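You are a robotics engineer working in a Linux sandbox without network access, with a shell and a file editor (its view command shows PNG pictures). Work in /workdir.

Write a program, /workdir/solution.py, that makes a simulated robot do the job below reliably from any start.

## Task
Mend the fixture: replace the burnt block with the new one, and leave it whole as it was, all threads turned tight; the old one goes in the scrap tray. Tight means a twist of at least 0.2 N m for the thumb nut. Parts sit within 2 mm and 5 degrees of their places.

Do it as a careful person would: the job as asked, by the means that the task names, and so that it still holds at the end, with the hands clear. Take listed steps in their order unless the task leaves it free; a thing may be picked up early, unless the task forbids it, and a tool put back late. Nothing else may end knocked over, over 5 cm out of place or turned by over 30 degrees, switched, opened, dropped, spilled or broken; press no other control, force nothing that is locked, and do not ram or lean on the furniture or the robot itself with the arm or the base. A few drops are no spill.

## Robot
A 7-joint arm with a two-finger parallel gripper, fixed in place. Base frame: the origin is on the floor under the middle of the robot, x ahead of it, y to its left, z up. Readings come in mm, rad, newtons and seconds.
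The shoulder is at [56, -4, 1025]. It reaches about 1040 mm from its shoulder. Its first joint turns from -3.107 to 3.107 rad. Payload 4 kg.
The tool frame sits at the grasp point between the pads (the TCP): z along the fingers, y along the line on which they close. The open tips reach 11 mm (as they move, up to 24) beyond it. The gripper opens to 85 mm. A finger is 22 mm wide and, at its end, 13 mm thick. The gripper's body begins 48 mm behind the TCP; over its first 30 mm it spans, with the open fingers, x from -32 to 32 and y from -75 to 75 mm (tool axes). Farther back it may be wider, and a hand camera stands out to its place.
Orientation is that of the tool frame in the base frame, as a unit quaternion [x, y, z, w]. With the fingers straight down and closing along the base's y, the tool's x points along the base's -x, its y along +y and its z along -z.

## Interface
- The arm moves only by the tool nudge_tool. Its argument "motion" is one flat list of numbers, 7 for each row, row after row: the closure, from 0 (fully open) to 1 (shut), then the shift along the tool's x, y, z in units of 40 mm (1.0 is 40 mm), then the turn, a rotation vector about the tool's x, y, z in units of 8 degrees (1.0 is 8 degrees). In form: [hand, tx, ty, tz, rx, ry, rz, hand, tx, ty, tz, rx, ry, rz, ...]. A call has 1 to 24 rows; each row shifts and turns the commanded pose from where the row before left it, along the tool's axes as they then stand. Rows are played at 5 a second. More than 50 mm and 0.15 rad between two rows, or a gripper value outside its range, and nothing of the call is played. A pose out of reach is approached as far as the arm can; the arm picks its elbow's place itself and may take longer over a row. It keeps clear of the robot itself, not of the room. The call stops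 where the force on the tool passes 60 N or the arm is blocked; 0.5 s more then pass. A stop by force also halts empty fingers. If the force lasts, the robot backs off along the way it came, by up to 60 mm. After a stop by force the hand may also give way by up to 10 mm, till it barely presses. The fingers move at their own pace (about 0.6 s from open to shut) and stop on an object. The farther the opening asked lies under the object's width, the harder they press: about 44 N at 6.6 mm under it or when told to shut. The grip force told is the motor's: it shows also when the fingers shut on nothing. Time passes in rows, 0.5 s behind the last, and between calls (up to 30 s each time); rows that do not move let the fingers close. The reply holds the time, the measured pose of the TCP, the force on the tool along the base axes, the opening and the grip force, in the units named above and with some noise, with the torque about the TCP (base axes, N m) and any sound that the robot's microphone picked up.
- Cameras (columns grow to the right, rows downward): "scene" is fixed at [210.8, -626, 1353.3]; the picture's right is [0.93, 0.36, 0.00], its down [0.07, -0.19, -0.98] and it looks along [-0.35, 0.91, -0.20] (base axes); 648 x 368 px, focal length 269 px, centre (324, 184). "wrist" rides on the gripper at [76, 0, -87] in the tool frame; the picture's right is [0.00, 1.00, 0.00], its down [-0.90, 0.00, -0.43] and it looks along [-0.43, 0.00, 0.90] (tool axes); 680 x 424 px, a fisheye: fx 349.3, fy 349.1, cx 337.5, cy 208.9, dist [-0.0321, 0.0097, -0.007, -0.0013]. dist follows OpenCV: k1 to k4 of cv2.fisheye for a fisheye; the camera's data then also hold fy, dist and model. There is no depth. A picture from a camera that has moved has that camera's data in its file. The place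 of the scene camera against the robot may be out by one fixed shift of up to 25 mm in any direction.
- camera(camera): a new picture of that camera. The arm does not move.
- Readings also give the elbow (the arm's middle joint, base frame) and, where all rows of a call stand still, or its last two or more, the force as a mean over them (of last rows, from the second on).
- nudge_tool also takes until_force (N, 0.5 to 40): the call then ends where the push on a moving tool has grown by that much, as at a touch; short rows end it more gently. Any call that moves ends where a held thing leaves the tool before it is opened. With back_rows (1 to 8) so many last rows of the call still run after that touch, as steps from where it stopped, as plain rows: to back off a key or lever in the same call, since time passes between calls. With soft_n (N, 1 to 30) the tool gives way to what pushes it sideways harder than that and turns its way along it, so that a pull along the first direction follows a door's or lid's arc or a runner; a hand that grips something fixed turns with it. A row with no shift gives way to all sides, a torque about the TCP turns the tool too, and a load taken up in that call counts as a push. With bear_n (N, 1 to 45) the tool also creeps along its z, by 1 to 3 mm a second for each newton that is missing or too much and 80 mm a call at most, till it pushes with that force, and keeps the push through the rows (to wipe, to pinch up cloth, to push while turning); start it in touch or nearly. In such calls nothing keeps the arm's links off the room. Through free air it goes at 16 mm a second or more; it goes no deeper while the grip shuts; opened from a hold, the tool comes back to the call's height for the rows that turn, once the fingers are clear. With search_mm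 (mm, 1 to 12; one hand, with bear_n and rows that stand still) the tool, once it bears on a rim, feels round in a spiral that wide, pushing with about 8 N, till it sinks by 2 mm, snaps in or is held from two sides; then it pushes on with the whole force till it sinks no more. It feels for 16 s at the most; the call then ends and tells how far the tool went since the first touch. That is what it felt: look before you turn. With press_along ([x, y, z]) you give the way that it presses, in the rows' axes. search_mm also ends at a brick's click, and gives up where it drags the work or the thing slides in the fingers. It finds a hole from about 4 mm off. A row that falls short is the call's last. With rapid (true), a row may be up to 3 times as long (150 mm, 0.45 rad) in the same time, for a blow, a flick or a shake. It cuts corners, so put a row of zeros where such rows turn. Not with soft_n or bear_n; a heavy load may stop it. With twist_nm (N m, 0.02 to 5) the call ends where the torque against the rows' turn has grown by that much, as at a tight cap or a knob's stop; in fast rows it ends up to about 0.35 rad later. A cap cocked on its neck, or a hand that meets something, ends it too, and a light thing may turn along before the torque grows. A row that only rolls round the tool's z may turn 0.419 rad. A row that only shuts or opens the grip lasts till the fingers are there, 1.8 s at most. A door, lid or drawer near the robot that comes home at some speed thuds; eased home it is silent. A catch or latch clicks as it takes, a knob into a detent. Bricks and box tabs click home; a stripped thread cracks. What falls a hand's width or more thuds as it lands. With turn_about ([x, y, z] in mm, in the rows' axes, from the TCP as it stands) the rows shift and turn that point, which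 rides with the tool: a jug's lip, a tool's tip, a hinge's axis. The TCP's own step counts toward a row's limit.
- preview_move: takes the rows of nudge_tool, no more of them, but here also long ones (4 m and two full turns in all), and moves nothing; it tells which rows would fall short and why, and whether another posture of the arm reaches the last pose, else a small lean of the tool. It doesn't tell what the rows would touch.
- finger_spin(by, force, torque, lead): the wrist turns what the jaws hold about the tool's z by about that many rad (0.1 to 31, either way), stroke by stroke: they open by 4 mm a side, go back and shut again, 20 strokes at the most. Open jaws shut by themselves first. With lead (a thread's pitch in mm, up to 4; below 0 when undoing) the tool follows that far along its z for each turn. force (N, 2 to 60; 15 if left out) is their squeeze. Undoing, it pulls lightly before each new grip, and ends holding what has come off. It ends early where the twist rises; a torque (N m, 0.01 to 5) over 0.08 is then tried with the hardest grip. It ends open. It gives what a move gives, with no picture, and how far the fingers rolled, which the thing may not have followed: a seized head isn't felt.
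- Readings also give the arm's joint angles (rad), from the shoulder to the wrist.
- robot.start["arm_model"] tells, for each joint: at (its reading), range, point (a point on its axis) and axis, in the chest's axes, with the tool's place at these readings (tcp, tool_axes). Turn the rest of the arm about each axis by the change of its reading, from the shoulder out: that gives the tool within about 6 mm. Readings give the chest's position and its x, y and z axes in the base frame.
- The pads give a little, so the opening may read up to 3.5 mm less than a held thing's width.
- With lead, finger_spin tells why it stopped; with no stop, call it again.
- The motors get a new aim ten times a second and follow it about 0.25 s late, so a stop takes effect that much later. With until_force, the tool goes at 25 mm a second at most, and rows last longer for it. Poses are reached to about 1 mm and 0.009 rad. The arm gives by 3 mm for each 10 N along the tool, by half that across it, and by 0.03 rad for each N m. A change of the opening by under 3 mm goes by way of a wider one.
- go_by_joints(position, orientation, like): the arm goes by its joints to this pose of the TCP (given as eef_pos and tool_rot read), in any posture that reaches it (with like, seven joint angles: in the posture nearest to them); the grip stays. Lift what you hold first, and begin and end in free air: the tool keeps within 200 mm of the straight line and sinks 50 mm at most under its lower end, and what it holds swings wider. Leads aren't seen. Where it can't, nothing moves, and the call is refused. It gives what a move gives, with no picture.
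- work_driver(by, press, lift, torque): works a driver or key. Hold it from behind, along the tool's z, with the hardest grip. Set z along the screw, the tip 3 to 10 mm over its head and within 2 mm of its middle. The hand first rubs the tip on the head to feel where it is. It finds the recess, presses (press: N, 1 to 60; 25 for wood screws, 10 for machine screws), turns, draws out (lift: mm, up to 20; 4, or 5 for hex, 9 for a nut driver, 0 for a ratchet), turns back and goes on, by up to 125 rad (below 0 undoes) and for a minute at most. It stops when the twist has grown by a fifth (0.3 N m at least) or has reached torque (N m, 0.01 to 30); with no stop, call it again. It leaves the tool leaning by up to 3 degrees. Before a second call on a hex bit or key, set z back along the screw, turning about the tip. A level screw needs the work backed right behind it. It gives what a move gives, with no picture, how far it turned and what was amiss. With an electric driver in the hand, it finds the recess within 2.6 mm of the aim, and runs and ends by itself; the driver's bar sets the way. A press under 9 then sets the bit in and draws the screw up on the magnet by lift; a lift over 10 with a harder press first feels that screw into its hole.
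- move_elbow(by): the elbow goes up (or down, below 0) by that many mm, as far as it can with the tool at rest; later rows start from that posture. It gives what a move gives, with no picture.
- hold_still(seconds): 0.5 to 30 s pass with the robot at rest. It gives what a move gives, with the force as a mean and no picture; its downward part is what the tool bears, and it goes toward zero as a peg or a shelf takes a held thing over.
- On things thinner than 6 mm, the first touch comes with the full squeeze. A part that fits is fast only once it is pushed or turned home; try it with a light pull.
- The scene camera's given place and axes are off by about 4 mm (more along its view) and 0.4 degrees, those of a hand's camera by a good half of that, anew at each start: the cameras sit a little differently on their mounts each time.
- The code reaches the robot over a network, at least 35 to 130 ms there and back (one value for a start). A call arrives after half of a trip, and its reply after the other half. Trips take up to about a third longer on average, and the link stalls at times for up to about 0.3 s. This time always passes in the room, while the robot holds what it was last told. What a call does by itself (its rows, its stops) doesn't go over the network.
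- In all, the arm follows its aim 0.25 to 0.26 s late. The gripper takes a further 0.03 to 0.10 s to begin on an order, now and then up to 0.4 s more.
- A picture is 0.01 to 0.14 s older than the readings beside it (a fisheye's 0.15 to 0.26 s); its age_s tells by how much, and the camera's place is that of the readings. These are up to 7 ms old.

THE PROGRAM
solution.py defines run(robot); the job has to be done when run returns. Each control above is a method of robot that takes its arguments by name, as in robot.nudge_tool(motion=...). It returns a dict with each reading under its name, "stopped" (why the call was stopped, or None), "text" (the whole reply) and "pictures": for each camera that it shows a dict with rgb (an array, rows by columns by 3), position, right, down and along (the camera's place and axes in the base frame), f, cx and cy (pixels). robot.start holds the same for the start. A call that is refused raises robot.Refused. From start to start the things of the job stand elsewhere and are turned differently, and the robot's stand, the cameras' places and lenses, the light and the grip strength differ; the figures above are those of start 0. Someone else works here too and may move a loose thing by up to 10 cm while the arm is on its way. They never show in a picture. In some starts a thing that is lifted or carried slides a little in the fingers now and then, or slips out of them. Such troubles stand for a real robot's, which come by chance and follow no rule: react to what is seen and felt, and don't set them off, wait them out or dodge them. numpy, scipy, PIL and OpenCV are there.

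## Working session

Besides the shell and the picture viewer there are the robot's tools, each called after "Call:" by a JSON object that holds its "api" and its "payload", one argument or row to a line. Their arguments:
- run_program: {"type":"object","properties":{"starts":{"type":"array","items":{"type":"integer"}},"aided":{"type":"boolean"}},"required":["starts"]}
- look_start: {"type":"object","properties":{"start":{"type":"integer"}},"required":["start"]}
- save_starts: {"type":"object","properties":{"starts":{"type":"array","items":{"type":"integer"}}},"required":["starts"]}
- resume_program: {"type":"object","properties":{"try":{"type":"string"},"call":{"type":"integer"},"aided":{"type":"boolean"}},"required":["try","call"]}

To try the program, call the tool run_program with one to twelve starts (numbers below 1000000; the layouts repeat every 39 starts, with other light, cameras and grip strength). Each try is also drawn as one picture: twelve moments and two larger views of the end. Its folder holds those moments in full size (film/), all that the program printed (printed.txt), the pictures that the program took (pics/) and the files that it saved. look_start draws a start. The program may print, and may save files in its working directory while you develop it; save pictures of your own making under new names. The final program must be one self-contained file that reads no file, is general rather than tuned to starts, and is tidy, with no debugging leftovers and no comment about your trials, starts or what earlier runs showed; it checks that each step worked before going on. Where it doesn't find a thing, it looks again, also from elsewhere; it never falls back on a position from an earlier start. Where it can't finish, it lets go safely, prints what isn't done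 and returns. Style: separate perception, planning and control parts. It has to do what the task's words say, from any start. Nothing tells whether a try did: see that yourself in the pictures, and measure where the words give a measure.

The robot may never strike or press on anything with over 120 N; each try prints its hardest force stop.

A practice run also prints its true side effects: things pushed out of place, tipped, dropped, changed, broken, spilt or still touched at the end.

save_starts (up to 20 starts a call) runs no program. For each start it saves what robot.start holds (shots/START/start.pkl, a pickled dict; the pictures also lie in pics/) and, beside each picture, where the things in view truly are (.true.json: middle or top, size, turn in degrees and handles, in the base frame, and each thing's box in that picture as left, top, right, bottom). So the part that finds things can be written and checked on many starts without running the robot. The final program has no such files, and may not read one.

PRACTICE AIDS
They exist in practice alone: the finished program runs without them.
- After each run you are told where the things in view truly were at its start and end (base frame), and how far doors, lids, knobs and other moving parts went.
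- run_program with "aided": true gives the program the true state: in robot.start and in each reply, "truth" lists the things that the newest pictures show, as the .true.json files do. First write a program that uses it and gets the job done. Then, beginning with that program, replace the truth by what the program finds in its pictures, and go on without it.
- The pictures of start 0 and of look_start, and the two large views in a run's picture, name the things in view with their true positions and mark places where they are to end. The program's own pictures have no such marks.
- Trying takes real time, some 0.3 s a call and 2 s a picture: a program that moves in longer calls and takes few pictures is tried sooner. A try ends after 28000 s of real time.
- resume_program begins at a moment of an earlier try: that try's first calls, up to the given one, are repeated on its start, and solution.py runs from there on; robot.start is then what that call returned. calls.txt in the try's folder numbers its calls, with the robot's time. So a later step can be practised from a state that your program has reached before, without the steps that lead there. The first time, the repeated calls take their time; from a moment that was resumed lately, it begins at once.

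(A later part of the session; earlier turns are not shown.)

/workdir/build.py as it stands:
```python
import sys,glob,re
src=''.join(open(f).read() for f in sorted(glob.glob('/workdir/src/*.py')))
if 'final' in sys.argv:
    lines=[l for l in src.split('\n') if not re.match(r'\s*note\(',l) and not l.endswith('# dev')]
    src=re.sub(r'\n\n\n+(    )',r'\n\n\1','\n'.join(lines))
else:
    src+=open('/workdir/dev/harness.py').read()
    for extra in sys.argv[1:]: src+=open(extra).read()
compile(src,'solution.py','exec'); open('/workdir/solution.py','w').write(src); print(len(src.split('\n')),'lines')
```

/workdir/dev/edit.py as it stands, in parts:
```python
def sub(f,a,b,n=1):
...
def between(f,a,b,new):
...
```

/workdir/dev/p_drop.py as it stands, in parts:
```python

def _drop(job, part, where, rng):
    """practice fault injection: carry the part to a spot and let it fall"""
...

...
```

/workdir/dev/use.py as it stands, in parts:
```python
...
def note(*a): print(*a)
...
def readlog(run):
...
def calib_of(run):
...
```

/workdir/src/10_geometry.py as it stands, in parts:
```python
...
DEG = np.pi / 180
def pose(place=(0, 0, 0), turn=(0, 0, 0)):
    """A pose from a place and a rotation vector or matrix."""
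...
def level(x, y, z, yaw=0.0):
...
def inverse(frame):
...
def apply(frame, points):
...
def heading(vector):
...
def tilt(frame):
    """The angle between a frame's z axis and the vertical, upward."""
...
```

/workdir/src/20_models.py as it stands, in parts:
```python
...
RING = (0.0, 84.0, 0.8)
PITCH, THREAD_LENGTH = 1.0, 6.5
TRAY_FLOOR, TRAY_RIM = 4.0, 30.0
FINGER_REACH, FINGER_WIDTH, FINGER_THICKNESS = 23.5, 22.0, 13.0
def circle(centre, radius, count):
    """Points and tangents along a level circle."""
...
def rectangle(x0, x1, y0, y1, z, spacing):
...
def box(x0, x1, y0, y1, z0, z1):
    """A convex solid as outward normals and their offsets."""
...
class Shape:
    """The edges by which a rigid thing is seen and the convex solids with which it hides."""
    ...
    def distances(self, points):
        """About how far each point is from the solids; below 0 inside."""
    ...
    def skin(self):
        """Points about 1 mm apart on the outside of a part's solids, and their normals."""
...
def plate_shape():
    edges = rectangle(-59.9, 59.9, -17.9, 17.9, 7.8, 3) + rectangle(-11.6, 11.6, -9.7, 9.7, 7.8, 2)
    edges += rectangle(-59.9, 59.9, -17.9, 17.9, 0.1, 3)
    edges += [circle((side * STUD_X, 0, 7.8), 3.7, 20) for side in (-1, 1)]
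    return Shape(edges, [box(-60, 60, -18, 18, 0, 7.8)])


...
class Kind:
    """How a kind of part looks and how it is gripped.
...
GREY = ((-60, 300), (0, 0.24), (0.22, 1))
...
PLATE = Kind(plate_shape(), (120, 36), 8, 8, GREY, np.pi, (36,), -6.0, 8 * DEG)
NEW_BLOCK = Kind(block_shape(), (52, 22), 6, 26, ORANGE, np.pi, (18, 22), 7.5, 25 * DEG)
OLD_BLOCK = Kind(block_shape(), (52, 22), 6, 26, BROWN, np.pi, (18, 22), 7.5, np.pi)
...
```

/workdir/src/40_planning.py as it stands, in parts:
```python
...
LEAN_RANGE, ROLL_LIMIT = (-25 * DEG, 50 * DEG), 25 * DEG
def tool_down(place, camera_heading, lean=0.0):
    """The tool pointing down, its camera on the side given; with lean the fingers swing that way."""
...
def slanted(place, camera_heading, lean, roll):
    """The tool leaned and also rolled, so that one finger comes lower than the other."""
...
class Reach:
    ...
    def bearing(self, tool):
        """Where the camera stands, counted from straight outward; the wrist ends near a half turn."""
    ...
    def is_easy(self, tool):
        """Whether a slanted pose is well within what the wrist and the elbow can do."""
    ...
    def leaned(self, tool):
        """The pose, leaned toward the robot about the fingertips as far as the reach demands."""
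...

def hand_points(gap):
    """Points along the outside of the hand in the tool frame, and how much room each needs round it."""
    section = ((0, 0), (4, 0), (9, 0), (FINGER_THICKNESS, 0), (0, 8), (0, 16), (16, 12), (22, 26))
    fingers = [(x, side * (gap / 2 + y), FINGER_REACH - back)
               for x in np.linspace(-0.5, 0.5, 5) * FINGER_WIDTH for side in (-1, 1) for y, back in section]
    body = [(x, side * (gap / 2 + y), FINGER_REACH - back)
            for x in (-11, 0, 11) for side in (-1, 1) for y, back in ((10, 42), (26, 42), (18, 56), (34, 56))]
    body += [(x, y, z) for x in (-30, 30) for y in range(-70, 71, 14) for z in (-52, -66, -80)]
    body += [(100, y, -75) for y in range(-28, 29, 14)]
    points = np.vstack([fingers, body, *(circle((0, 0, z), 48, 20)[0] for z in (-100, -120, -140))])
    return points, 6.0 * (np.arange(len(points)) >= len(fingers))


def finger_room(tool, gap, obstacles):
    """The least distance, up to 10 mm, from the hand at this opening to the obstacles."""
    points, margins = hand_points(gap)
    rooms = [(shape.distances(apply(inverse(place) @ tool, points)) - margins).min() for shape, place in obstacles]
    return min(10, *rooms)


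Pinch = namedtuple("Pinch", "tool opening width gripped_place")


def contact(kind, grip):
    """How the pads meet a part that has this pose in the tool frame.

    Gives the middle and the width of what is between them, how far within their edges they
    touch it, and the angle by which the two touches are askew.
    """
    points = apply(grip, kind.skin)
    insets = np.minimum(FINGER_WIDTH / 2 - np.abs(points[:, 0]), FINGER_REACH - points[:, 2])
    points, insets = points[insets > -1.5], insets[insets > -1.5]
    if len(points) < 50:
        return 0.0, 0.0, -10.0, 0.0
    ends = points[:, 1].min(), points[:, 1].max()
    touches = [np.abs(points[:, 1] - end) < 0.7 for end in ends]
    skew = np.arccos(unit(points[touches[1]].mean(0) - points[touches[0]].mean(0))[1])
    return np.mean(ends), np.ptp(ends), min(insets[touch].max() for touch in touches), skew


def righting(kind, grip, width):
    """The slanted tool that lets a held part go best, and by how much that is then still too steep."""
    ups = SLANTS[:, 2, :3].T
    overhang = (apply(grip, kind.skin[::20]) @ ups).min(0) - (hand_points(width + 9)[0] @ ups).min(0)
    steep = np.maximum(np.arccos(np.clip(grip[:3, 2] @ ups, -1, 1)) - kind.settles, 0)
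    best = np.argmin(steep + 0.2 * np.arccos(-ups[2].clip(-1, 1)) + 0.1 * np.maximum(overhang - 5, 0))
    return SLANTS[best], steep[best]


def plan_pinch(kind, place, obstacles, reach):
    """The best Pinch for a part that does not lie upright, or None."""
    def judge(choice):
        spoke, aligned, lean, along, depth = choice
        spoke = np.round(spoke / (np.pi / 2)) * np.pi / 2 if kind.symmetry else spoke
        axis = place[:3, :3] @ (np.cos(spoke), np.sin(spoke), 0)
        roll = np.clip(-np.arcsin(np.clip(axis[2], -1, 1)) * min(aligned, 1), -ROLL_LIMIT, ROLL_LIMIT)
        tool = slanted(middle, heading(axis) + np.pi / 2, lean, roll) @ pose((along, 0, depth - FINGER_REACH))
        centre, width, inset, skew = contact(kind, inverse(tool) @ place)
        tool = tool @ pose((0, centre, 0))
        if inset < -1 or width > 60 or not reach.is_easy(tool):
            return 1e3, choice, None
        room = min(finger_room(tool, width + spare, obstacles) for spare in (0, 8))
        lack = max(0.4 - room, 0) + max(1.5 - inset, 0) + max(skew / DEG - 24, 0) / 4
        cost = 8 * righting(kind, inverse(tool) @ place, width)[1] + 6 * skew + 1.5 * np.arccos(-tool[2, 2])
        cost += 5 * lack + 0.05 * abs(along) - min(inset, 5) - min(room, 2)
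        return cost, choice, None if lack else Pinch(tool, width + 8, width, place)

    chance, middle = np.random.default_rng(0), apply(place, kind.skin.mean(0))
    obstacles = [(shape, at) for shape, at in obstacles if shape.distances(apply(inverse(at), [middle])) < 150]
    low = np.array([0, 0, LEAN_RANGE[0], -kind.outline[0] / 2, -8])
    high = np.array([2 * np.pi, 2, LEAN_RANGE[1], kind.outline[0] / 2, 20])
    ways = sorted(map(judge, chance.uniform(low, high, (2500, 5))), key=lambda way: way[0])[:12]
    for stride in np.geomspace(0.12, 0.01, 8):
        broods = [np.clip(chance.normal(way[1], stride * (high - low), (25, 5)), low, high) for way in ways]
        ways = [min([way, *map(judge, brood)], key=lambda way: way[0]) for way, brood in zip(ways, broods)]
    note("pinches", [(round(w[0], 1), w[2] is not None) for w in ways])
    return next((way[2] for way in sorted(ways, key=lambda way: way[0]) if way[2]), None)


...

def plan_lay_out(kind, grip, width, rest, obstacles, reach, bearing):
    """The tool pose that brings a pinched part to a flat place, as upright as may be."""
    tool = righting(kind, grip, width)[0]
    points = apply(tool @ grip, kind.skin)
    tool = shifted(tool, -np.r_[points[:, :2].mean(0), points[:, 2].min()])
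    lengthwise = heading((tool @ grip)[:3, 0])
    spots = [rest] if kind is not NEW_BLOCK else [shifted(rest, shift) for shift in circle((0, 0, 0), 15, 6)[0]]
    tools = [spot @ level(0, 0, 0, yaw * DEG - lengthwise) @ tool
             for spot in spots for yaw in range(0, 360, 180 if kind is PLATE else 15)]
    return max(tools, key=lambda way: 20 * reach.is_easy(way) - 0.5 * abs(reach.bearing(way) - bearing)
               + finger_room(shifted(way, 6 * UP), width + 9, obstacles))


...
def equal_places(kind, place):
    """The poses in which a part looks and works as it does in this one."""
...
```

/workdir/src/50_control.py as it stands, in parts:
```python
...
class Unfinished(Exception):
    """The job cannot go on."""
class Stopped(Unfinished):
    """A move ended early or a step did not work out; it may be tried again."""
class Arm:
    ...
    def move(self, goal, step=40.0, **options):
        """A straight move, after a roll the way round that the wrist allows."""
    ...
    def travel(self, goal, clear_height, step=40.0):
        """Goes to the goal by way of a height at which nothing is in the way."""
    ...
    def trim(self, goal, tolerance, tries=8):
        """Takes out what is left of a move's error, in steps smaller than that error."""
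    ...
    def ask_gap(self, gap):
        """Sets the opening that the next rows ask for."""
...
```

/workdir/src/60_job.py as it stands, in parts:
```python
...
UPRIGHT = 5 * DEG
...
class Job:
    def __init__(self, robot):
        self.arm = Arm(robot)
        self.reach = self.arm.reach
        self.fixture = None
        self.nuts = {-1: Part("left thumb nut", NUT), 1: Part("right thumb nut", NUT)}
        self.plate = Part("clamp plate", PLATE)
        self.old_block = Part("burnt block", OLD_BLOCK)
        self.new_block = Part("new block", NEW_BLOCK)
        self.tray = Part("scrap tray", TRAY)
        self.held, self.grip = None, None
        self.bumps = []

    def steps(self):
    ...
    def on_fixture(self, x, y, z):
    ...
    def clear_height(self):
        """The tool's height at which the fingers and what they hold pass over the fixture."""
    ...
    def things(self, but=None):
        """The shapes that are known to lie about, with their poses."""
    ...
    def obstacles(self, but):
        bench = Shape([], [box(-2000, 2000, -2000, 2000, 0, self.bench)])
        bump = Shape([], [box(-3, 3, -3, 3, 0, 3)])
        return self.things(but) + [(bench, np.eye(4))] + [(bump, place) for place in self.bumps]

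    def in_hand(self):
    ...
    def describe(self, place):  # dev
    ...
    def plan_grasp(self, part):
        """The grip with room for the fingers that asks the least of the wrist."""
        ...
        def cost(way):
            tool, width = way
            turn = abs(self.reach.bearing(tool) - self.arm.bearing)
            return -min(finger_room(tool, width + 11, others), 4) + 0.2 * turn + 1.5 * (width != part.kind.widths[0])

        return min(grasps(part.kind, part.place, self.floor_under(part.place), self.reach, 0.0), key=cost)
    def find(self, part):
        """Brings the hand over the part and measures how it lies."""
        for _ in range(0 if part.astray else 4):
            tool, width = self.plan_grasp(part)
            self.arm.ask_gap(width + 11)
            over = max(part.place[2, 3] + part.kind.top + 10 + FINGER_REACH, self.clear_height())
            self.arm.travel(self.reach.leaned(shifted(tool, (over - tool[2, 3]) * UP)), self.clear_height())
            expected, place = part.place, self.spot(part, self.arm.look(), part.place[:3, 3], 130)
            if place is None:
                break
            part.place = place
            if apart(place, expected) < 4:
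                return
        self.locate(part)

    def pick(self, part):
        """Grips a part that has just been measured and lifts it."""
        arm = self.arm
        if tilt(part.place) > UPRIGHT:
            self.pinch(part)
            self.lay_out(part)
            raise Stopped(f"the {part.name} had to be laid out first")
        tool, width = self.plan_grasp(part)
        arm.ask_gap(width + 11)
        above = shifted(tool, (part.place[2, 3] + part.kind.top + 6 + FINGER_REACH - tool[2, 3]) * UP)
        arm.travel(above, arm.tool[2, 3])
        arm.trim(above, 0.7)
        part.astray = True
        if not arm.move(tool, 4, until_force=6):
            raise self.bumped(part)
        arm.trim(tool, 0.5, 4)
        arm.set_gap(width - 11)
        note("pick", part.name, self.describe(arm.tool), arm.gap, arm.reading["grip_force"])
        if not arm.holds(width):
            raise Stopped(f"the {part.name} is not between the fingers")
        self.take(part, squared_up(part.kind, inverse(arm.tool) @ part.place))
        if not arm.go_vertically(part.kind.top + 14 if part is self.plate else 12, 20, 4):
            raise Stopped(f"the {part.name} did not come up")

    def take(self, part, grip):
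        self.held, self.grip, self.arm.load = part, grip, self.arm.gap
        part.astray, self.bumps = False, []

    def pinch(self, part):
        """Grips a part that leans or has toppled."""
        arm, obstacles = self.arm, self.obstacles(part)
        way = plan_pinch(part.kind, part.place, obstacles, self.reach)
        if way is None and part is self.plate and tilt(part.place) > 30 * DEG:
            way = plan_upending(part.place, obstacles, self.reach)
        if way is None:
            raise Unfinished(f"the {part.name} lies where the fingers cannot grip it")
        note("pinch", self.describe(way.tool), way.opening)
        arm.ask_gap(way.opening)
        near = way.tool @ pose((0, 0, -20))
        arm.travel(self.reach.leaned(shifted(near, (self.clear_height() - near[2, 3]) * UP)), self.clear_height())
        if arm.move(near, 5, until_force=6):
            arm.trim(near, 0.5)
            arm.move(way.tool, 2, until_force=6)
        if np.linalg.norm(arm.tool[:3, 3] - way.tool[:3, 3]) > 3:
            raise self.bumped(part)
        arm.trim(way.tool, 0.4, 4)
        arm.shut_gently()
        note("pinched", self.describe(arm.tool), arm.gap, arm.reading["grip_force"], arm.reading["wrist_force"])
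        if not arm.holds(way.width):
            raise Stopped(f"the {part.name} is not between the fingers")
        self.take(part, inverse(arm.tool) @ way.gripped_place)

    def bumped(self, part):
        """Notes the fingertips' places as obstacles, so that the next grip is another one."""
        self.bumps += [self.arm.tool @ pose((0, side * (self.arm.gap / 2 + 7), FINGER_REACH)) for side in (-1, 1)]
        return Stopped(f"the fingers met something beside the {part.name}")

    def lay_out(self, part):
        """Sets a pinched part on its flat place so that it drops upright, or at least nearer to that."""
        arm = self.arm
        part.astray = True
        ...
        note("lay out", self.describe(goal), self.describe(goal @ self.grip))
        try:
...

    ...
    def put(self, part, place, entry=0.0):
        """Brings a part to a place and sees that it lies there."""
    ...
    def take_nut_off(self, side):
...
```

View /tmp/a.png

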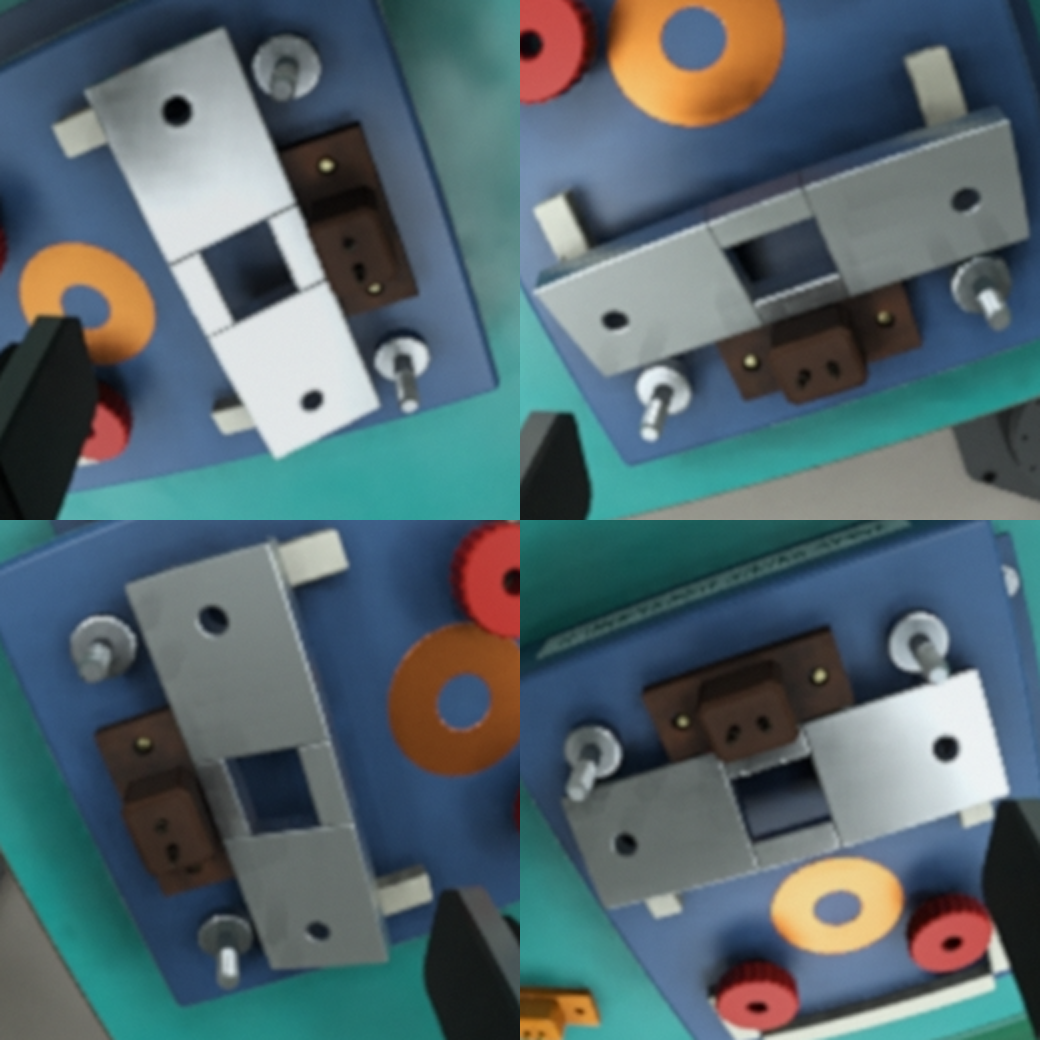

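```bash
cd /workdir && cat dev/edit.py && cp -r src dev/src_020 && cat > /tmp/e.py <<'E'
exec(open('/workdir/dev/edit.py').read())
sub('src/20_models.py','''PITCH, THREAD_LENGTH''','''WINDOW_X, WINDOW_Y = 11.6, 9.7
PITCH, THREAD_LENGTH''')
sub('src/20_models.py','''    edges = rectangle(-59.9, 59.9, -17.9, 17.9, 7.8, 3) + rectangle(-11.6, 11.6, -9.7, 9.7, 7.8, 2)
    edges += rectangle(-59.9, 59.9, -17.9, 17.9, 0.1, 3)
''','''    edges = rectangle(-59.9, 59.9, -17.9, 17.9, 7.8, 3) + rectangle(-59.9, 59.9, -17.9, 17.9, 0.1, 3)
    edges += rectangle(-WINDOW_X, WINDOW_X, -WINDOW_Y, WINDOW_Y, 7.8, 2)
''')
sub('src/20_models.py','''NEW_BLOCK = Kind(''','''RAIL = Kind(Shape([], [box(-WINDOW_X, WINDOW_X, WINDOW_Y, 18, 0, 7.8)]), (23, 8), 8, 8, GREY, np.pi, settles=8 * DEG)
BESIDE_RAIL = Shape([], [box(x0, x1, -18, y1, 0, 7.8) for x0, x1, y1 in
                         ((-60, -WINDOW_X, 18), (WINDOW_X, 60, 18), (-60, 60, -WINDOW_Y))])
NEW_BLOCK = Kind(''')
between('src/40_planning.py','def hand_points(gap):','def finger_room(','''def outside_of_hand():
    """Points on the outside of the hand's half at y > 0: those that move with the finger, and the others."""
    x, y, back = np.meshgrid(np.linspace(-1, 1, 5), np.linspace(0, 1, 4), np.arange(0, 31, 5))
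    outer = (np.abs(x) == 1) | (y % 1 == 0) | (back == 0)
    thickness = FINGER_THICKNESS + 0.3 * back
    finger = np.stack([x * FINGER_WIDTH / 2, y * thickness, FINGER_REACH - back], axis=-1)[outer]
    links = [(x, y, FINGER_REACH - back) for x in (-17, 0, 17) for y, back in ((8, 42), (32, 42), (14, 56), (40, 56))]
    body = [(x, y, z) for x in (-36, 36) for y in range(6, 80, 14) for z in (-46, -62, -80)]
    body += [(106, y, -70) for y in (0, 16, 32)]
    body += [point for z in (-100, -120, -140) for point in circle((0, 0, z), 54, 20)[0][:10]]
    return np.vstack([finger, links]), np.array(body)


FINGER_POINTS, BODY_POINTS = outside_of_hand()


def hand_points(gap):
    """Points on the outside of the hand at this opening, in the tool frame."""
    half = np.vstack([FINGER_POINTS + (0, gap / 2, 0), BODY_POINTS])
    return np.vstack([half, half * (1, -1, 1)])


''')
between('src/40_planning.py','def finger_room(','def contact(','''def finger_room(tool, gap, obstacles):
    """The least distance, up to 10 mm, from the hand at this opening to the obstacles."""
    points = hand_points(gap)
    return min(10, *(shape.distances(apply(inverse(place) @ tool, points)).min() for shape, place in obstacles))


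def is_among(tool, others):
    """Whether the fingers would stand about as they do in one of the other tool poses."""
    tips = pose((0, 0, FINGER_REACH))
    changes = [inverse(other @ tips) @ tool @ tips for other in others]
    return any(np.linalg.norm(change[:3, 3]) < 5 and min(abs(change[1, 1]), change[2, 2]) > 0.98 for change in changes)


Pinch = namedtuple("Pinch", "cost tool opening width gripped_place")


''')
sub('src/40_planning.py','hand_points(width + 9)[0] @ ups','hand_points(width + 9)[::3] @ ups')
between('src/40_planning.py','def plan_pinch(','def plan_lay_out(','''def plan_pinch(kind, place, obstacles, reach, failed):
    """The best Pinch for a part that the usual grip does not suit, or None."""
    def judge(choice):
        spoke, aligned, lean, along, depth = choice
        spoke = np.round(spoke / (np.pi / 2)) * np.pi / 2 if kind.symmetry else spoke
        axis = place[:3, :3] @ (np.cos(spoke), np.sin(spoke), 0)
        roll = np.clip(-np.arcsin(np.clip(axis[2], -1, 1)) * min(aligned, 1), -ROLL_LIMIT, ROLL_LIMIT)
        tool = slanted(middle, heading(axis) + np.pi / 2, lean, roll) @ pose((along, 0, depth - FINGER_REACH))
        centre, width, inset, skew = contact(kind, inverse(tool) @ place)
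        tool = tool @ pose((0, centre, 0))
        if inset < -1 or width > 60 or not reach.is_easy(tool) or is_among(tool, failed):
            return 1e3, choice, None
        room = min(finger_room(tool, width + spare, obstacles) for spare in (0, 7))
        lack = max(0.4 - room, 0) + max(1.5 - inset, 0) + max(skew / DEG - 24, 0) / 4
        cost = 8 * righting(kind, inverse(tool) @ place, width)[1] + 6 * skew + 1.5 * np.arccos(-tool[2, 2])
        cost += 5 * lack + 0.1 * abs(along) - min(inset, 5) - 1.5 * min(room, 2)
        return cost, choice, None if lack else Pinch(cost, tool, width + 7, width, place)

    chance, middle = np.random.default_rng(0), apply(place, kind.skin.mean(0))
    obstacles = [(shape, at) for shape, at in obstacles if shape.distances(apply(inverse(at), [middle])) < 150]
    low = np.array([0, 0, LEAN_RANGE[0], -kind.outline[0] / 2, -8])
    high = np.array([2 * np.pi, 2, LEAN_RANGE[1], kind.outline[0] / 2, 20])
    ways = sorted(map(judge, chance.uniform(low, high, (2000, 5))), key=lambda way: way[0])[:10]
    for stride in np.geomspace(0.12, 0.01, 8):
        broods = [np.clip(chance.normal(way[1], stride * (high - low), (25, 5)), low, high) for way in ways]
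        ways = [min([way, *map(judge, brood)], key=lambda way: way[0]) for way, brood in zip(ways, broods)]
    note("pinches", " ".join(f"{w[0]:.1f}{'x' * (w[2] is None)}" for w in ways))
    return cheapest(way[2] for way in ways)


def cheapest(pinches):
    return min(filter(None, pinches), key=lambda pinch: pinch.cost, default=None)


def plan_upending(place, obstacles, reach, failed):
    """For a steeply leaning plate: a Pinch whose closing stands it on its low edge, or None."""
    side = -np.sign(place[2, 1])
    pivot = apply(place, (0, side * 18, 0))
    stood = level(*pivot, heading(place[:3, 0])) @ pose(turn=(-side * np.pi / 2, 0, 0)) @ pose((0, -side * 18, 0))
    high_corner = apply(place, (0, -side * 18, 0))
    opening = 2 * np.hypot(*(high_corner - pivot)[:2]) + 18
    tools = [tool_down(np.r_[apply(stood, (along, 0, 4))[:2], high_corner[2] - depth + FINGER_REACH],
                       heading(place[:3, 0]) + half)
             for along in sorted(range(-36, 37, 2), key=abs) for depth in (12, 9, 6) for half in (0, np.pi)]
    for tool in tools:
        room = min(finger_room(tool, gap, obstacles) for gap in np.linspace(8, opening, 6))
        if room > 1.5 and reach.is_easy(tool) and not is_among(tool, failed):
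            return Pinch(0.0, tool, opening, PLATE.top, stood)
    return None


def plan_plate_pinch(place, obstacles, reach, failed):
    """A Pinch across the plate, or on a rail of its window with one finger's corner in there, or None."""
    ways = [plan_pinch(PLATE, place, obstacles, reach, failed)]
    for equal in equal_places(PLATE, place):
        ways.append(plan_pinch(RAIL, equal, obstacles + [(BESIDE_RAIL, equal)], reach, failed))
    return cheapest(ways) or (plan_upending(place, obstacles, reach, failed) if tilt(place) > 30 * DEG else None)


''')
sub('src/40_planning.py','''    return max(tools, key=lambda way: 20 * reach.is_easy(way) - 0.5 * abs(reach.bearing(way) - bearing)
''','''    thrift = 4.0 if kind is PLATE else 0.5
    return max(tools, key=lambda way: 30 * reach.is_easy(way) - thrift * abs(reach.bearing(way) - bearing)
''')
sub('src/60_job.py','self.bumps = []\n','self.failed_grips = []\n')
sub('src/60_job.py','''        bump = Shape([], [box(-3, 3, -3, 3, 0, 3)])
        return self.things(but) + [(bench, np.eye(4))] + [(bump, place) for place in self.bumps]
''','''        return self.things(but) + [(bench, np.eye(4))]
''')
sub('src/60_job.py','''            return -min(finger_room(tool, width + 11, others), 4) + 0.2 * turn + 1.5 * (width != part.kind.widths[0])
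''','''            room = -1 if is_among(tool, self.failed_grips[1:]) else min(finger_room(tool, width + 11, others), 4)
            return 0.2 * turn + 1.5 * (width != part.kind.widths[0]) - room
''')
between('src/60_job.py','    def pick(self, part):','        arm.ask_gap(width + 11)\n        above','''    def pick(self, part):
        """Grips a part that has just been measured and lifts it."""
        arm = self.arm
        tool, width = self.plan_grasp(part)
        cramped = finger_room(tool, width + 11, self.obstacles(part)) < 0 or is_among(tool, self.failed_grips[1:])
        if cramped or tilt(part.place) > UPRIGHT:
            self.pinch(part)
            self.lay_out(part)
            raise Stopped(f"the {part.name} had to be laid out first")
''')
sub('src/60_job.py','''        if not arm.move(tool, 4, until_force=6):
            raise self.bumped(part)
''','''        self.failed_grips.append(tool)
        if not arm.move(tool, 4, until_force=6):
            raise Stopped(f"the fingers met something beside the {part.name}")
''')
sub('src/60_job.py','part.astray, self.bumps = False, []','part.astray, self.failed_grips = False, []')
between('src/60_job.py','    def pinch(self, part):','        arm.trim(way.tool, 0.4, 4)','''    def pinch(self, part):
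        """Grips a part that leans, has toppled or lies close to something."""
        arm, scene = self.arm, (part.place, self.obstacles(part), self.reach, self.failed_grips)
        way = plan_plate_pinch(*scene) if part is self.plate else plan_pinch(part.kind, *scene)
        if way is None:
            raise Unfinished(f"the {part.name} lies where the fingers cannot grip it")
        note("pinch", self.describe(way.tool), way.opening, way.cost)
        self.failed_grips.append(way.tool)
        arm.ask_gap(way.opening)
        far, near = (way.tool @ pose((0, 0, -back)) for back in (40, 14))
        arm.travel(self.reach.leaned(far), self.clear_height(), 25)
        if arm.move(near, 4, until_force=6):
            arm.trim(near, 0.5)
            arm.move(way.tool, 2, until_force=6)
        if np.linalg.norm(arm.tool[:3, 3] - way.tool[:3, 3]) > 3:
            raise Stopped(f"the fingers met something beside the {part.name}")
''')
between('src/60_job.py','    def bumped(self, part):','    def lay_out(','')
E
python3 /tmp/e.py && grep -n "bump" src/*.py; cat > /tmp/t.py <<'E'
exec(open('/workdir/dev/use.py').read())
import time
L=readlog('020_start47'); F,E=calib_of('020_start47')
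class R: start=L[0][2]
job=Job(R); job.fixture=F
for s,n in job.nuts.items(): n.place=job.on_fixture(s*36,90,0)
job.old_block.place=F
def P(x,y,z,yaw,t): return F@level(x,y,z,yaw*DEG)@pose(turn=(t*DEG,0,0))
job.plate.rest=job.on_fixture(0,50,7)
for pl in [P(1,29.8,6.3,0,18.3),P(0,35,7.2,-2,0),P(-3,39.3,7.2,-3.7,0),P(-.6,27.5,7,1.5,2.3),P(-1.5,21.9,14.5,2,-23.2),P(0,7.4,16.9,0,-62.6),P(0,0,14,0,8)]:
    job.plate.place=pl; t=time.time()
    tool,w=job.plan_grasp(job.plate); print('\n',job.describe(pl),'room',finger_room(tool,w+11,job.obstacles(job.plate)))
    way=plan_plate_pinch(pl,job.obstacles(job.plate),job.reach,[])
    if way:
        print(job.describe(way.tool),way.opening,way.cost,apply(inverse(pl)@way.tool,[(0,0,FINGER_REACH)]),time.time()-t)
        g=inverse(way.tool)@way.gripped_place
        goal=plan_lay_out(PLATE,g,way.width,job.plate.rest,job.obstacles(job.plate),job.reach,job.reach.bearing(way.tool))
        print('lay',job.describe(goal),job.describe(goal@g))
E
python3 /tmp/t.py
```

```text
def sub(f,a,b,n=1):
    f='/workdir/src/'+f; s=open(f).read(); assert s.count(a)>=1,(f,a); open(f,'w').write(s.replace(a,b) if n==0 else s.replace(a,b,n))
def between(f,a,b,new):
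    f='/workdir/src/'+f; s=open(f).read(); i=s.index(a); j=s.index(b,i+1) if b else len(s); open(f,'w').write(s[:i]+new+s[j:])

 (1.0,29.8,6.3 yaw 0.0 tilt 18.3 ends 0) room -3.6419773679022Traceback (most recent call last):
  File "/tmp/e.py", line 2, in <module>
    sub('src/20_models.py','''PITCH, THREAD_LENGTH''','''WINDOW_X, WINDOW_Y = 11.6, 9.7
    ~~~^^^^^^^^^^^^^^^^^^^^^^^^^^^^^^^^^^^^^^^^^^^^^^^^^^^^^^^^^^^^^^^^^^^^^^^^^^^^^^^^
    PITCH, THREAD_LENGTH''')
    ^^^^^^^^^^^^^^^^^^^^^^^^
  File "<string>", line 2, in sub
FileNotFoundError: [Errno 2] No such file or directory: '/workdir/src/src/20_models.py'
Traceback (most recent call last):
  File "/tmp/t.py", line 13, in <module>
    way=plan_plate_pinch(pl,job.obstacles(job.plate),job.reach,[])
        ^^^^^^^^^^^^^^^^
NameError: name 'plan_plate_pinch' is not defined
```

```bash
cd /workdir && sed -i "s#'src/#'#g" /tmp/e.py && python3 /tmp/e.py && grep -n "bump" src/*.py; python3 /tmp/t.py
```

```text
 (1.0,29.8,6.3 yaw 0.0 tilt 18.3 ends 0) room -3.6419773679022036
pinches -1.4 1.0x -1.7 1.7 0.6 3.4 8.9x -0.2 -1.5 1.7x
pinches -6.0 -6.0 -6.0 -6.0 -6.0 -5.9 -6.0 -6.1 -6.1 -5.4
pinches 8.5x 7.6x 8.9x 4.9x 8.8x 7.9x 7.6x 8.9x 8.0x 8.3x
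(-6.7,34.8,35.4 yaw 171.8 tilt 149.7 ends -23) 15.300000000000002 -6.081213530256869 [[ 2.02 13.85  4.68]] 51.398582220077515
lay (6.0,36.1,38.3 yaw -0.0 tilt 160.0 ends -20) (0.3,50.0,11.7 yaw 180.0 tilt 4.5 ends -5)

 (0.0,35.0,7.2 yaw -2.0 tilt 0.0 ends 0) room -4.5240623327457214
pinches -5.7 -5.6 -5.4 -5.2 -5.5 -5.4 -5.1 -4.6 -4.6 -5.2
pinches -6.2 -6.2 -6.1 -6.2 -6.2 -6.2 -6.0 -6.1 -6.2 -5.9
pinches 3.4x 0.1x -0.2x 3.3x 8.2x 7.4x 5.8x 0.1x 6.5x 7.1x
(8.1,48.6,33.3 yaw -2.0 tilt 155.6 ends -24) 15.300000000000008 -6.232079848581982 [[-2.06 13.85  4.69]] 52.199291706085205
lay (5.9,63.9,38.2 yaw -0.0 tilt 160.0 ends -20) (0.3,50.0,11.6 yaw 0.0 tilt 4.4 ends 4)

 (-3.0,39.3,7.2 yaw -3.7 tilt 0.0 ends 0) room -6.499999999999995
pinches -4.9 -4.8 -4.7 -4.5 -3.8 -4.6 -3.8 -4.5 -4.1 -2.2
pinches -6.2 -6.2 -6.1 -6.2 -6.2 -6.2 -6.0 -6.1 -6.2 -5.9
pinches -0.3x 0.3x -0.2 2.4x -0.1 6.8x 6.5x -0.6x 7.6x -0.1
(5.5,52.6,33.3 yaw -3.7 tilt 155.6 ends -24) 15.300000000000006 -6.232079848581817 [[-2.06 13.85  4.69]] 50.83012413978577
lay (5.9,63.9,38.2 yaw -0.0 tilt 160.0 ends -20) (0.3,50.0,11.6 yaw -0.0 tilt 4.4 ends 4)

 (-0.6,27.5,7.0 yaw 1.5 tilt 2.3 ends 0) room -5.256274473727689
pinches -5.4 -5.3 -5.2 -4.5 -5.3 -5.1 -5.4 -5.3 -4.6 -5.2
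pinches -6.2 -6.2 -6.1 -6.2 -5.5 -5.7 -5.0 -5.9 -6.0 -5.9
pinches -0.4x -0.4x 0.1x 1.0x 6.4x 7.0x 4.8x -0.1 7.5x 1.6x
(6.7,40.5,33.7 yaw -177.4 tilt 155.1 ends 25) 15.300000000000004 -6.199186552748777 [[-2.2  13.85  4.8 ]] 52.85587286949158
lay (5.8,63.9,38.7 yaw 180.0 tilt 160.0 ends 20) (0.3,50.0,12.1 yaw -0.0 tilt 4.8 ends 5)

 (-1.5,21.9,14.5 yaw 2.0 tilt 23.2 ends 0) room -5.700000000000006
pinches -4.6 -5.6 -4.4 -6.0 -5.8 -4.4 -6.0 -3.7 -6.0 -4.2
pinches -3.5 -2.5 -3.5 8.6x 3.1x 10.1x 11.5x 8.1x -3.4 11.4x
pinches -5.0 -5.1 -5.3 -4.7 -5.0 -5.2 -5.4 -5.3 -5.4 -5.5
(14.6,31.1,38.0 yaw 170.7 tilt 144.0 ends 29) 43.365892689756635 -6.046677474090966 [[ 4.4  -0.08  4.84]] 41.182316303253174
lay (14.2,50.0,40.7 yaw -180.0 tilt 155.0 ends 25) (0.4,49.8,14.2 yaw 0.0 tilt 6.8 ends 6)

 (0.0,7.4,16.9 yaw 0.0 tilt 62.6 ends 0) room 4.4365538445908825
pinches 12.8x 11.8x 14.1x 10.0x 11.7x 22.9x 12.3x 13.6x 12.3x 20.2x
pinches 14.2x 13.0x 15.5x 13.9x 10.7x 14.1x 15.5x 10.9x 14.5x 14.3x
pinches -4.0 -4.3 -4.1 -4.1 -4.0 -4.2 -4.0 -4.4 -4.4 -4.1
(6.4,12.5,48.7 yaw 167.3 tilt 143.1 ends 25) 17.847020187156968 -4.399316391263426 [[ -4.68 -13.21   2.66]] 43.12537169456482
lay (5.4,28.1,38.3 yaw -167.6 tilt 145.2 ends 23) (0.2,49.2,13.8 yaw 180.0 tilt 12.9 ends -3)

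 (0.0,0.0,14.0 yaw -0.0 tilt 8.0 ends 0) room 7.9999999999999964
pinches -7.8 -7.7 -7.8 -7.8 -7.8 -7.8 -7.6 -7.8 -7.8 -7.8
pinches -1.1 -1.8 -1.0x -1.2 -1.8 -0.8 -1.5 -0.8x -1.0x -1.3
pinches -1.1x -0.9x -0.6 -0.9x -0.6x 0.1x -0.3x 1.0x -0.9x 5.7x
(0.1,-3.5,39.0 yaw 0.1 tilt 172.0 ends -0) 43.0 -7.790059890732145 [[-0.02 -0.    1.74]] 55.49880838394165
lay (-0.0,50.0,32.7 yaw -0.0 tilt 180.0 ends 0) (0.0,50.0,7.4 yaw -0.0 tilt 0.4 ends 0)
```

```bash
cd /workdir && cat > /tmp/e.py <<'E'
exec(open('/workdir/dev/edit.py').read())
between('40_planning.py','def plan_plate_pinch(','def plan_lay_out(','''def plan_plate_pinch(place, obstacles, reach, failed):
    """A Pinch that upends the plate, spans it, or takes a rail with one finger's corner in the window."""
    upending = plan_upending(place, obstacles, reach, failed) if tilt(place) > 42 * DEG else None
    if upending:
        return upending
    rails = [plan_pinch(RAIL, equal, obstacles + [(BESIDE_RAIL, equal)], reach, failed)
             for equal in equal_places(PLATE, place)]
    return cheapest([plan_pinch(PLATE, place, obstacles, reach, failed), *rails])


''')
E
python3 /tmp/e.py && cat > dev/p_drop_plate.py <<'E'

def _probe(job, rng):
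    for s in (-1, 1): job.take_nut_off(s)
    p = job.plate
    for k in range(5):
        _drop(job, p, job.on_fixture(0, [rng.uniform(2, 32), rng.uniform(0.3, 3), rng.uniform(2, 32), rng.uniform(-2, 2), rng.uniform(2, 40)][k], 0), rng)
        job.put(p, p.rest); note("RECOVERED", k, job.arm.reading["t"])
E
python3 build.py dev/p_drop.py dev/p_drop_plate.py; cat > dev/rec.sh <<'E'
#!/bin/bash
for d in /workdir/runs/$1_start${2:-*}; do echo "== $d"; awk '/DROP/{f=1} f' $d/notes.txt | grep -v "^\[[0-9]*\] \(turn\|KEYS\|lying\|pinches\|grip\|hover\|lowered\|spot\|pick\|lay out\)" | sed 's/ t: .*//; s/clamp plate //; s/new block //; s/\(examined\) ([^)]*)/\1/; s/ ends \(-\?0\))/)/g' | cut -c1-130; done
E
chmod +x dev/rec.sh
```

```text
1638 lines
```

Call:
{"api": "run_program", "payload": {
  "starts": [47,48,55,57,66,71],
  "aided": true
}}

```text
start 47: the program ran to its end; ended at 1638 s after 769 calls; force stops 0; side effects: none; picture: runs/021_start47/film.png
truly, at the start (base frame, mm): new block middle [478.0, 590.0, 763.0], turned -61.0 degrees; clamp plate middle [278.0, 603.0, 795.0], turned -45.0 degrees; thumb nut middle [245.0, 636.0, 807.0], turned -45.0 degrees; thumb nut middle [310.0, 571.0, 807.0], turned -45.0 degrees; burnt block middle [278.0, 603.0, 798.0], turned -45.0 degrees; scrap tray top [568.0, 430.0, 754.0], turned -27.0 degrees
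truly, at the end (base frame, mm): new block middle [478.0, 590.0, 763.0], turned -61.0 degrees; clamp plate middle [308.0, 629.0, 796.0], turned 118.0 degrees; thumb nut middle [340.0, 639.0, 797.0], turned -157.0 degrees; thumb nut middle [369.0, 642.0, 793.0], turned -146.0 degrees; burnt block middle [267.0, 590.0, 798.0], turned -44.0 degrees; scrap tray top [568.0, 430.0, 754.0], turned -27.0 degrees; scrap tray middle [568.0, 430.0, 765.0], turned -27.0 degrees
gave up the clamp plate could not be put in its place

start 48: the program ran to its end; ended at 1942 s after 931 calls; force stops 0; side effects: none; picture: runs/021_start48/film.png
truly, at the start (base frame, mm): new block middle [382.0, 349.0, 763.0], turned -154.0 degrees; clamp plate middle [278.0, 462.0, 795.0], turned -45.0 degrees; thumb nut middle [245.0, 494.0, 807.0], turned -45.0 degrees; thumb nut middle [310.0, 429.0, 807.0], turned -45.0 degrees; burnt block middle [278.0, 462.0, 798.0], turned -45.0 degrees; scrap tray top [514.0, 322.0, 754.0], turned -34.0 degrees; scrap tray middle [514.0, 322.0, 765.0], turned -34.0 degrees
truly, at the end (base frame, mm): new block middle [382.0, 349.0, 763.0], turned -154.0 degrees; clamp plate middle [313.0, 497.0, 796.0], turned -45.0 degrees; thumb nut middle [316.0, 550.0, 793.0], turned -140.0 degrees; thumb nut middle [368.0, 500.0, 793.0], turned -136.0 degrees; burnt block middle [278.0, 462.0, 798.0], turned -45.0 degrees; scrap tray top [514.0, 322.0, 754.0], turned -34.0 degrees; scrap tray middle [514.0, 322.0, 765.0], turned -34.0 degrees; leaflet middle [85.0, 775.0, 883.0], turned -32.0 degrees

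start 55: the program ran to its end; ended at 1089 s after 615 calls; force stops 0; side effects: none; picture: runs/021_start55/film.png
truly, at the start (base frame, mm): new block middle [373.0, 497.0, 763.0], turned 13.0 degrees; clamp plate middle [207.0, 532.0, 795.0], turned -45.0 degrees; thumb nut middle [175.0, 565.0, 807.0], turned -45.0 degrees; thumb nut middle [240.0, 500.0, 807.0], turned -45.0 degrees; burnt block middle [207.0, 532.0, 798.0], turned -45.0 degrees; scrap tray top [481.0, 400.0, 754.0], turned -42.0 degrees; scrap tray middle [481.0, 400.0, 765.0], turned -42.0 degrees
truly, at the end (base frame, mm): new block middle [373.0, 497.0, 763.0], turned 13.0 degrees; clamp plate middle [245.0, 569.0, 796.0], turned -45.0 degrees; thumb nut middle [246.0, 621.0, 793.0], turned -142.0 degrees; thumb nut middle [296.0, 571.0, 793.0], turned -138.0 degrees; burnt block middle [207.0, 533.0, 798.0], turned -45.0 degrees; scrap tray middle [481.0, 400.0, 765.0], turned -42.0 degrees; leaflet middle [-19.0, 888.0, 883.0], turned -38.0 degrees

start 57: the program ran to its end; ended at 1467 s after 779 calls; force stops 0; side effects: none; picture: runs/021_start57/film.png
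truly, at the start (base frame, mm): new block middle [302.0, 305.0, 763.0], turned 156.0 degrees; clamp plate middle [207.0, 462.0, 795.0], turned -45.0 degrees; thumb nut middle [175.0, 494.0, 807.0], turned -45.0 degrees; thumb nut middle [240.0, 429.0, 807.0], turned -45.0 degrees; burnt block middle [207.0, 462.0, 798.0], turned -45.0 degrees; scrap tray top [411.0, 375.0, 754.0], turned -102.0 degrees; scrap tray middle [411.0, 375.0, 765.0], turned -102.0 degrees
truly, at the end (base frame, mm): new block middle [302.0, 305.0, 763.0], turned 156.0 degrees; clamp plate middle [244.0, 497.0, 796.0], turned 134.0 degrees; thumb nut middle [249.0, 557.0, 793.0], turned -135.0 degrees; thumb nut middle [299.0, 501.0, 793.0], turned -142.0 degrees; burnt block middle [207.0, 462.0, 798.0], turned -45.0 degrees; scrap tray top [411.0, 375.0, 754.0], turned -102.0 degrees; scrap tray middle [411.0, 375.0, 765.0], turned -102.0 degrees; leaflet middle [-50.0, 834.0, 883.0], turned -36.0 degrees

start 66: the program ran to its end; ended at 1114 s after 555 calls; force stops 0; side effects: none; picture: runs/021_start66/film.png
truly, at the start (base frame, mm): new block middle [296.0, 445.0, 763.0], turned 22.0 degrees; clamp plate middle [207.0, 532.0, 795.0], turned -45.0 degrees; thumb nut middle [175.0, 565.0, 807.0], turned -45.0 degrees; thumb nut middle [240.0, 500.0, 807.0], turned -45.0 degrees; burnt block middle [207.0, 532.0, 798.0], turned -45.0 degrees; scrap tray top [464.0, 427.0, 754.0], turned -45.0 degrees
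truly, at the end (base frame, mm): new block middle [296.0, 445.0, 763.0], turned 22.0 degrees; clamp plate middle [242.0, 567.0, 796.0], turned 135.0 degrees; thumb nut middle [248.0, 622.0, 793.0], turned -141.0 degrees; thumb nut middle [297.0, 571.0, 793.0], turned -138.0 degrees; burnt block middle [207.0, 532.0, 798.0], turned -45.0 degrees; scrap tray top [464.0, 427.0, 754.0], turned -45.0 degrees; scrap tray middle [464.0, 427.0, 765.0], turned -45.0 degrees

start 71: the program ran to its end; ended at 1136 s after 596 calls; force stops 0; side effects: none; picture: runs/021_start71/film.png
truly, at the start (base frame, mm): new block middle [105.0, 768.0, 763.0], turned -94.0 degrees; clamp plate middle [136.0, 603.0, 795.0], turned -45.0 degrees; thumb nut middle [104.0, 636.0, 807.0], turned -45.0 degrees; thumb nut middle [169.0, 571.0, 807.0], turned -45.0 degrees; burnt block middle [136.0, 603.0, 798.0], turned -45.0 degrees; scrap tray top [342.0, 490.0, 754.0], turned -42.0 degrees; scrap tray middle [342.0, 490.0, 765.0], turned -42.0 degrees
truly, at the end (base frame, mm): new block middle [105.0, 768.0, 763.0], turned -94.0 degrees; clamp plate middle [174.0, 639.0, 796.0], turned 135.0 degrees; thumb nut middle [175.0, 696.0, 793.0], turned -138.0 degrees; thumb nut middle [225.0, 642.0, 793.0], turned -132.0 degrees; burnt block middle [137.0, 603.0, 798.0], turned -46.0 degrees; scrap tray top [342.0, 490.0, 754.0], turned -42.0 degrees; scrap tray middle [342.0, 490.0, 765.0], turned -42.0 degrees
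```

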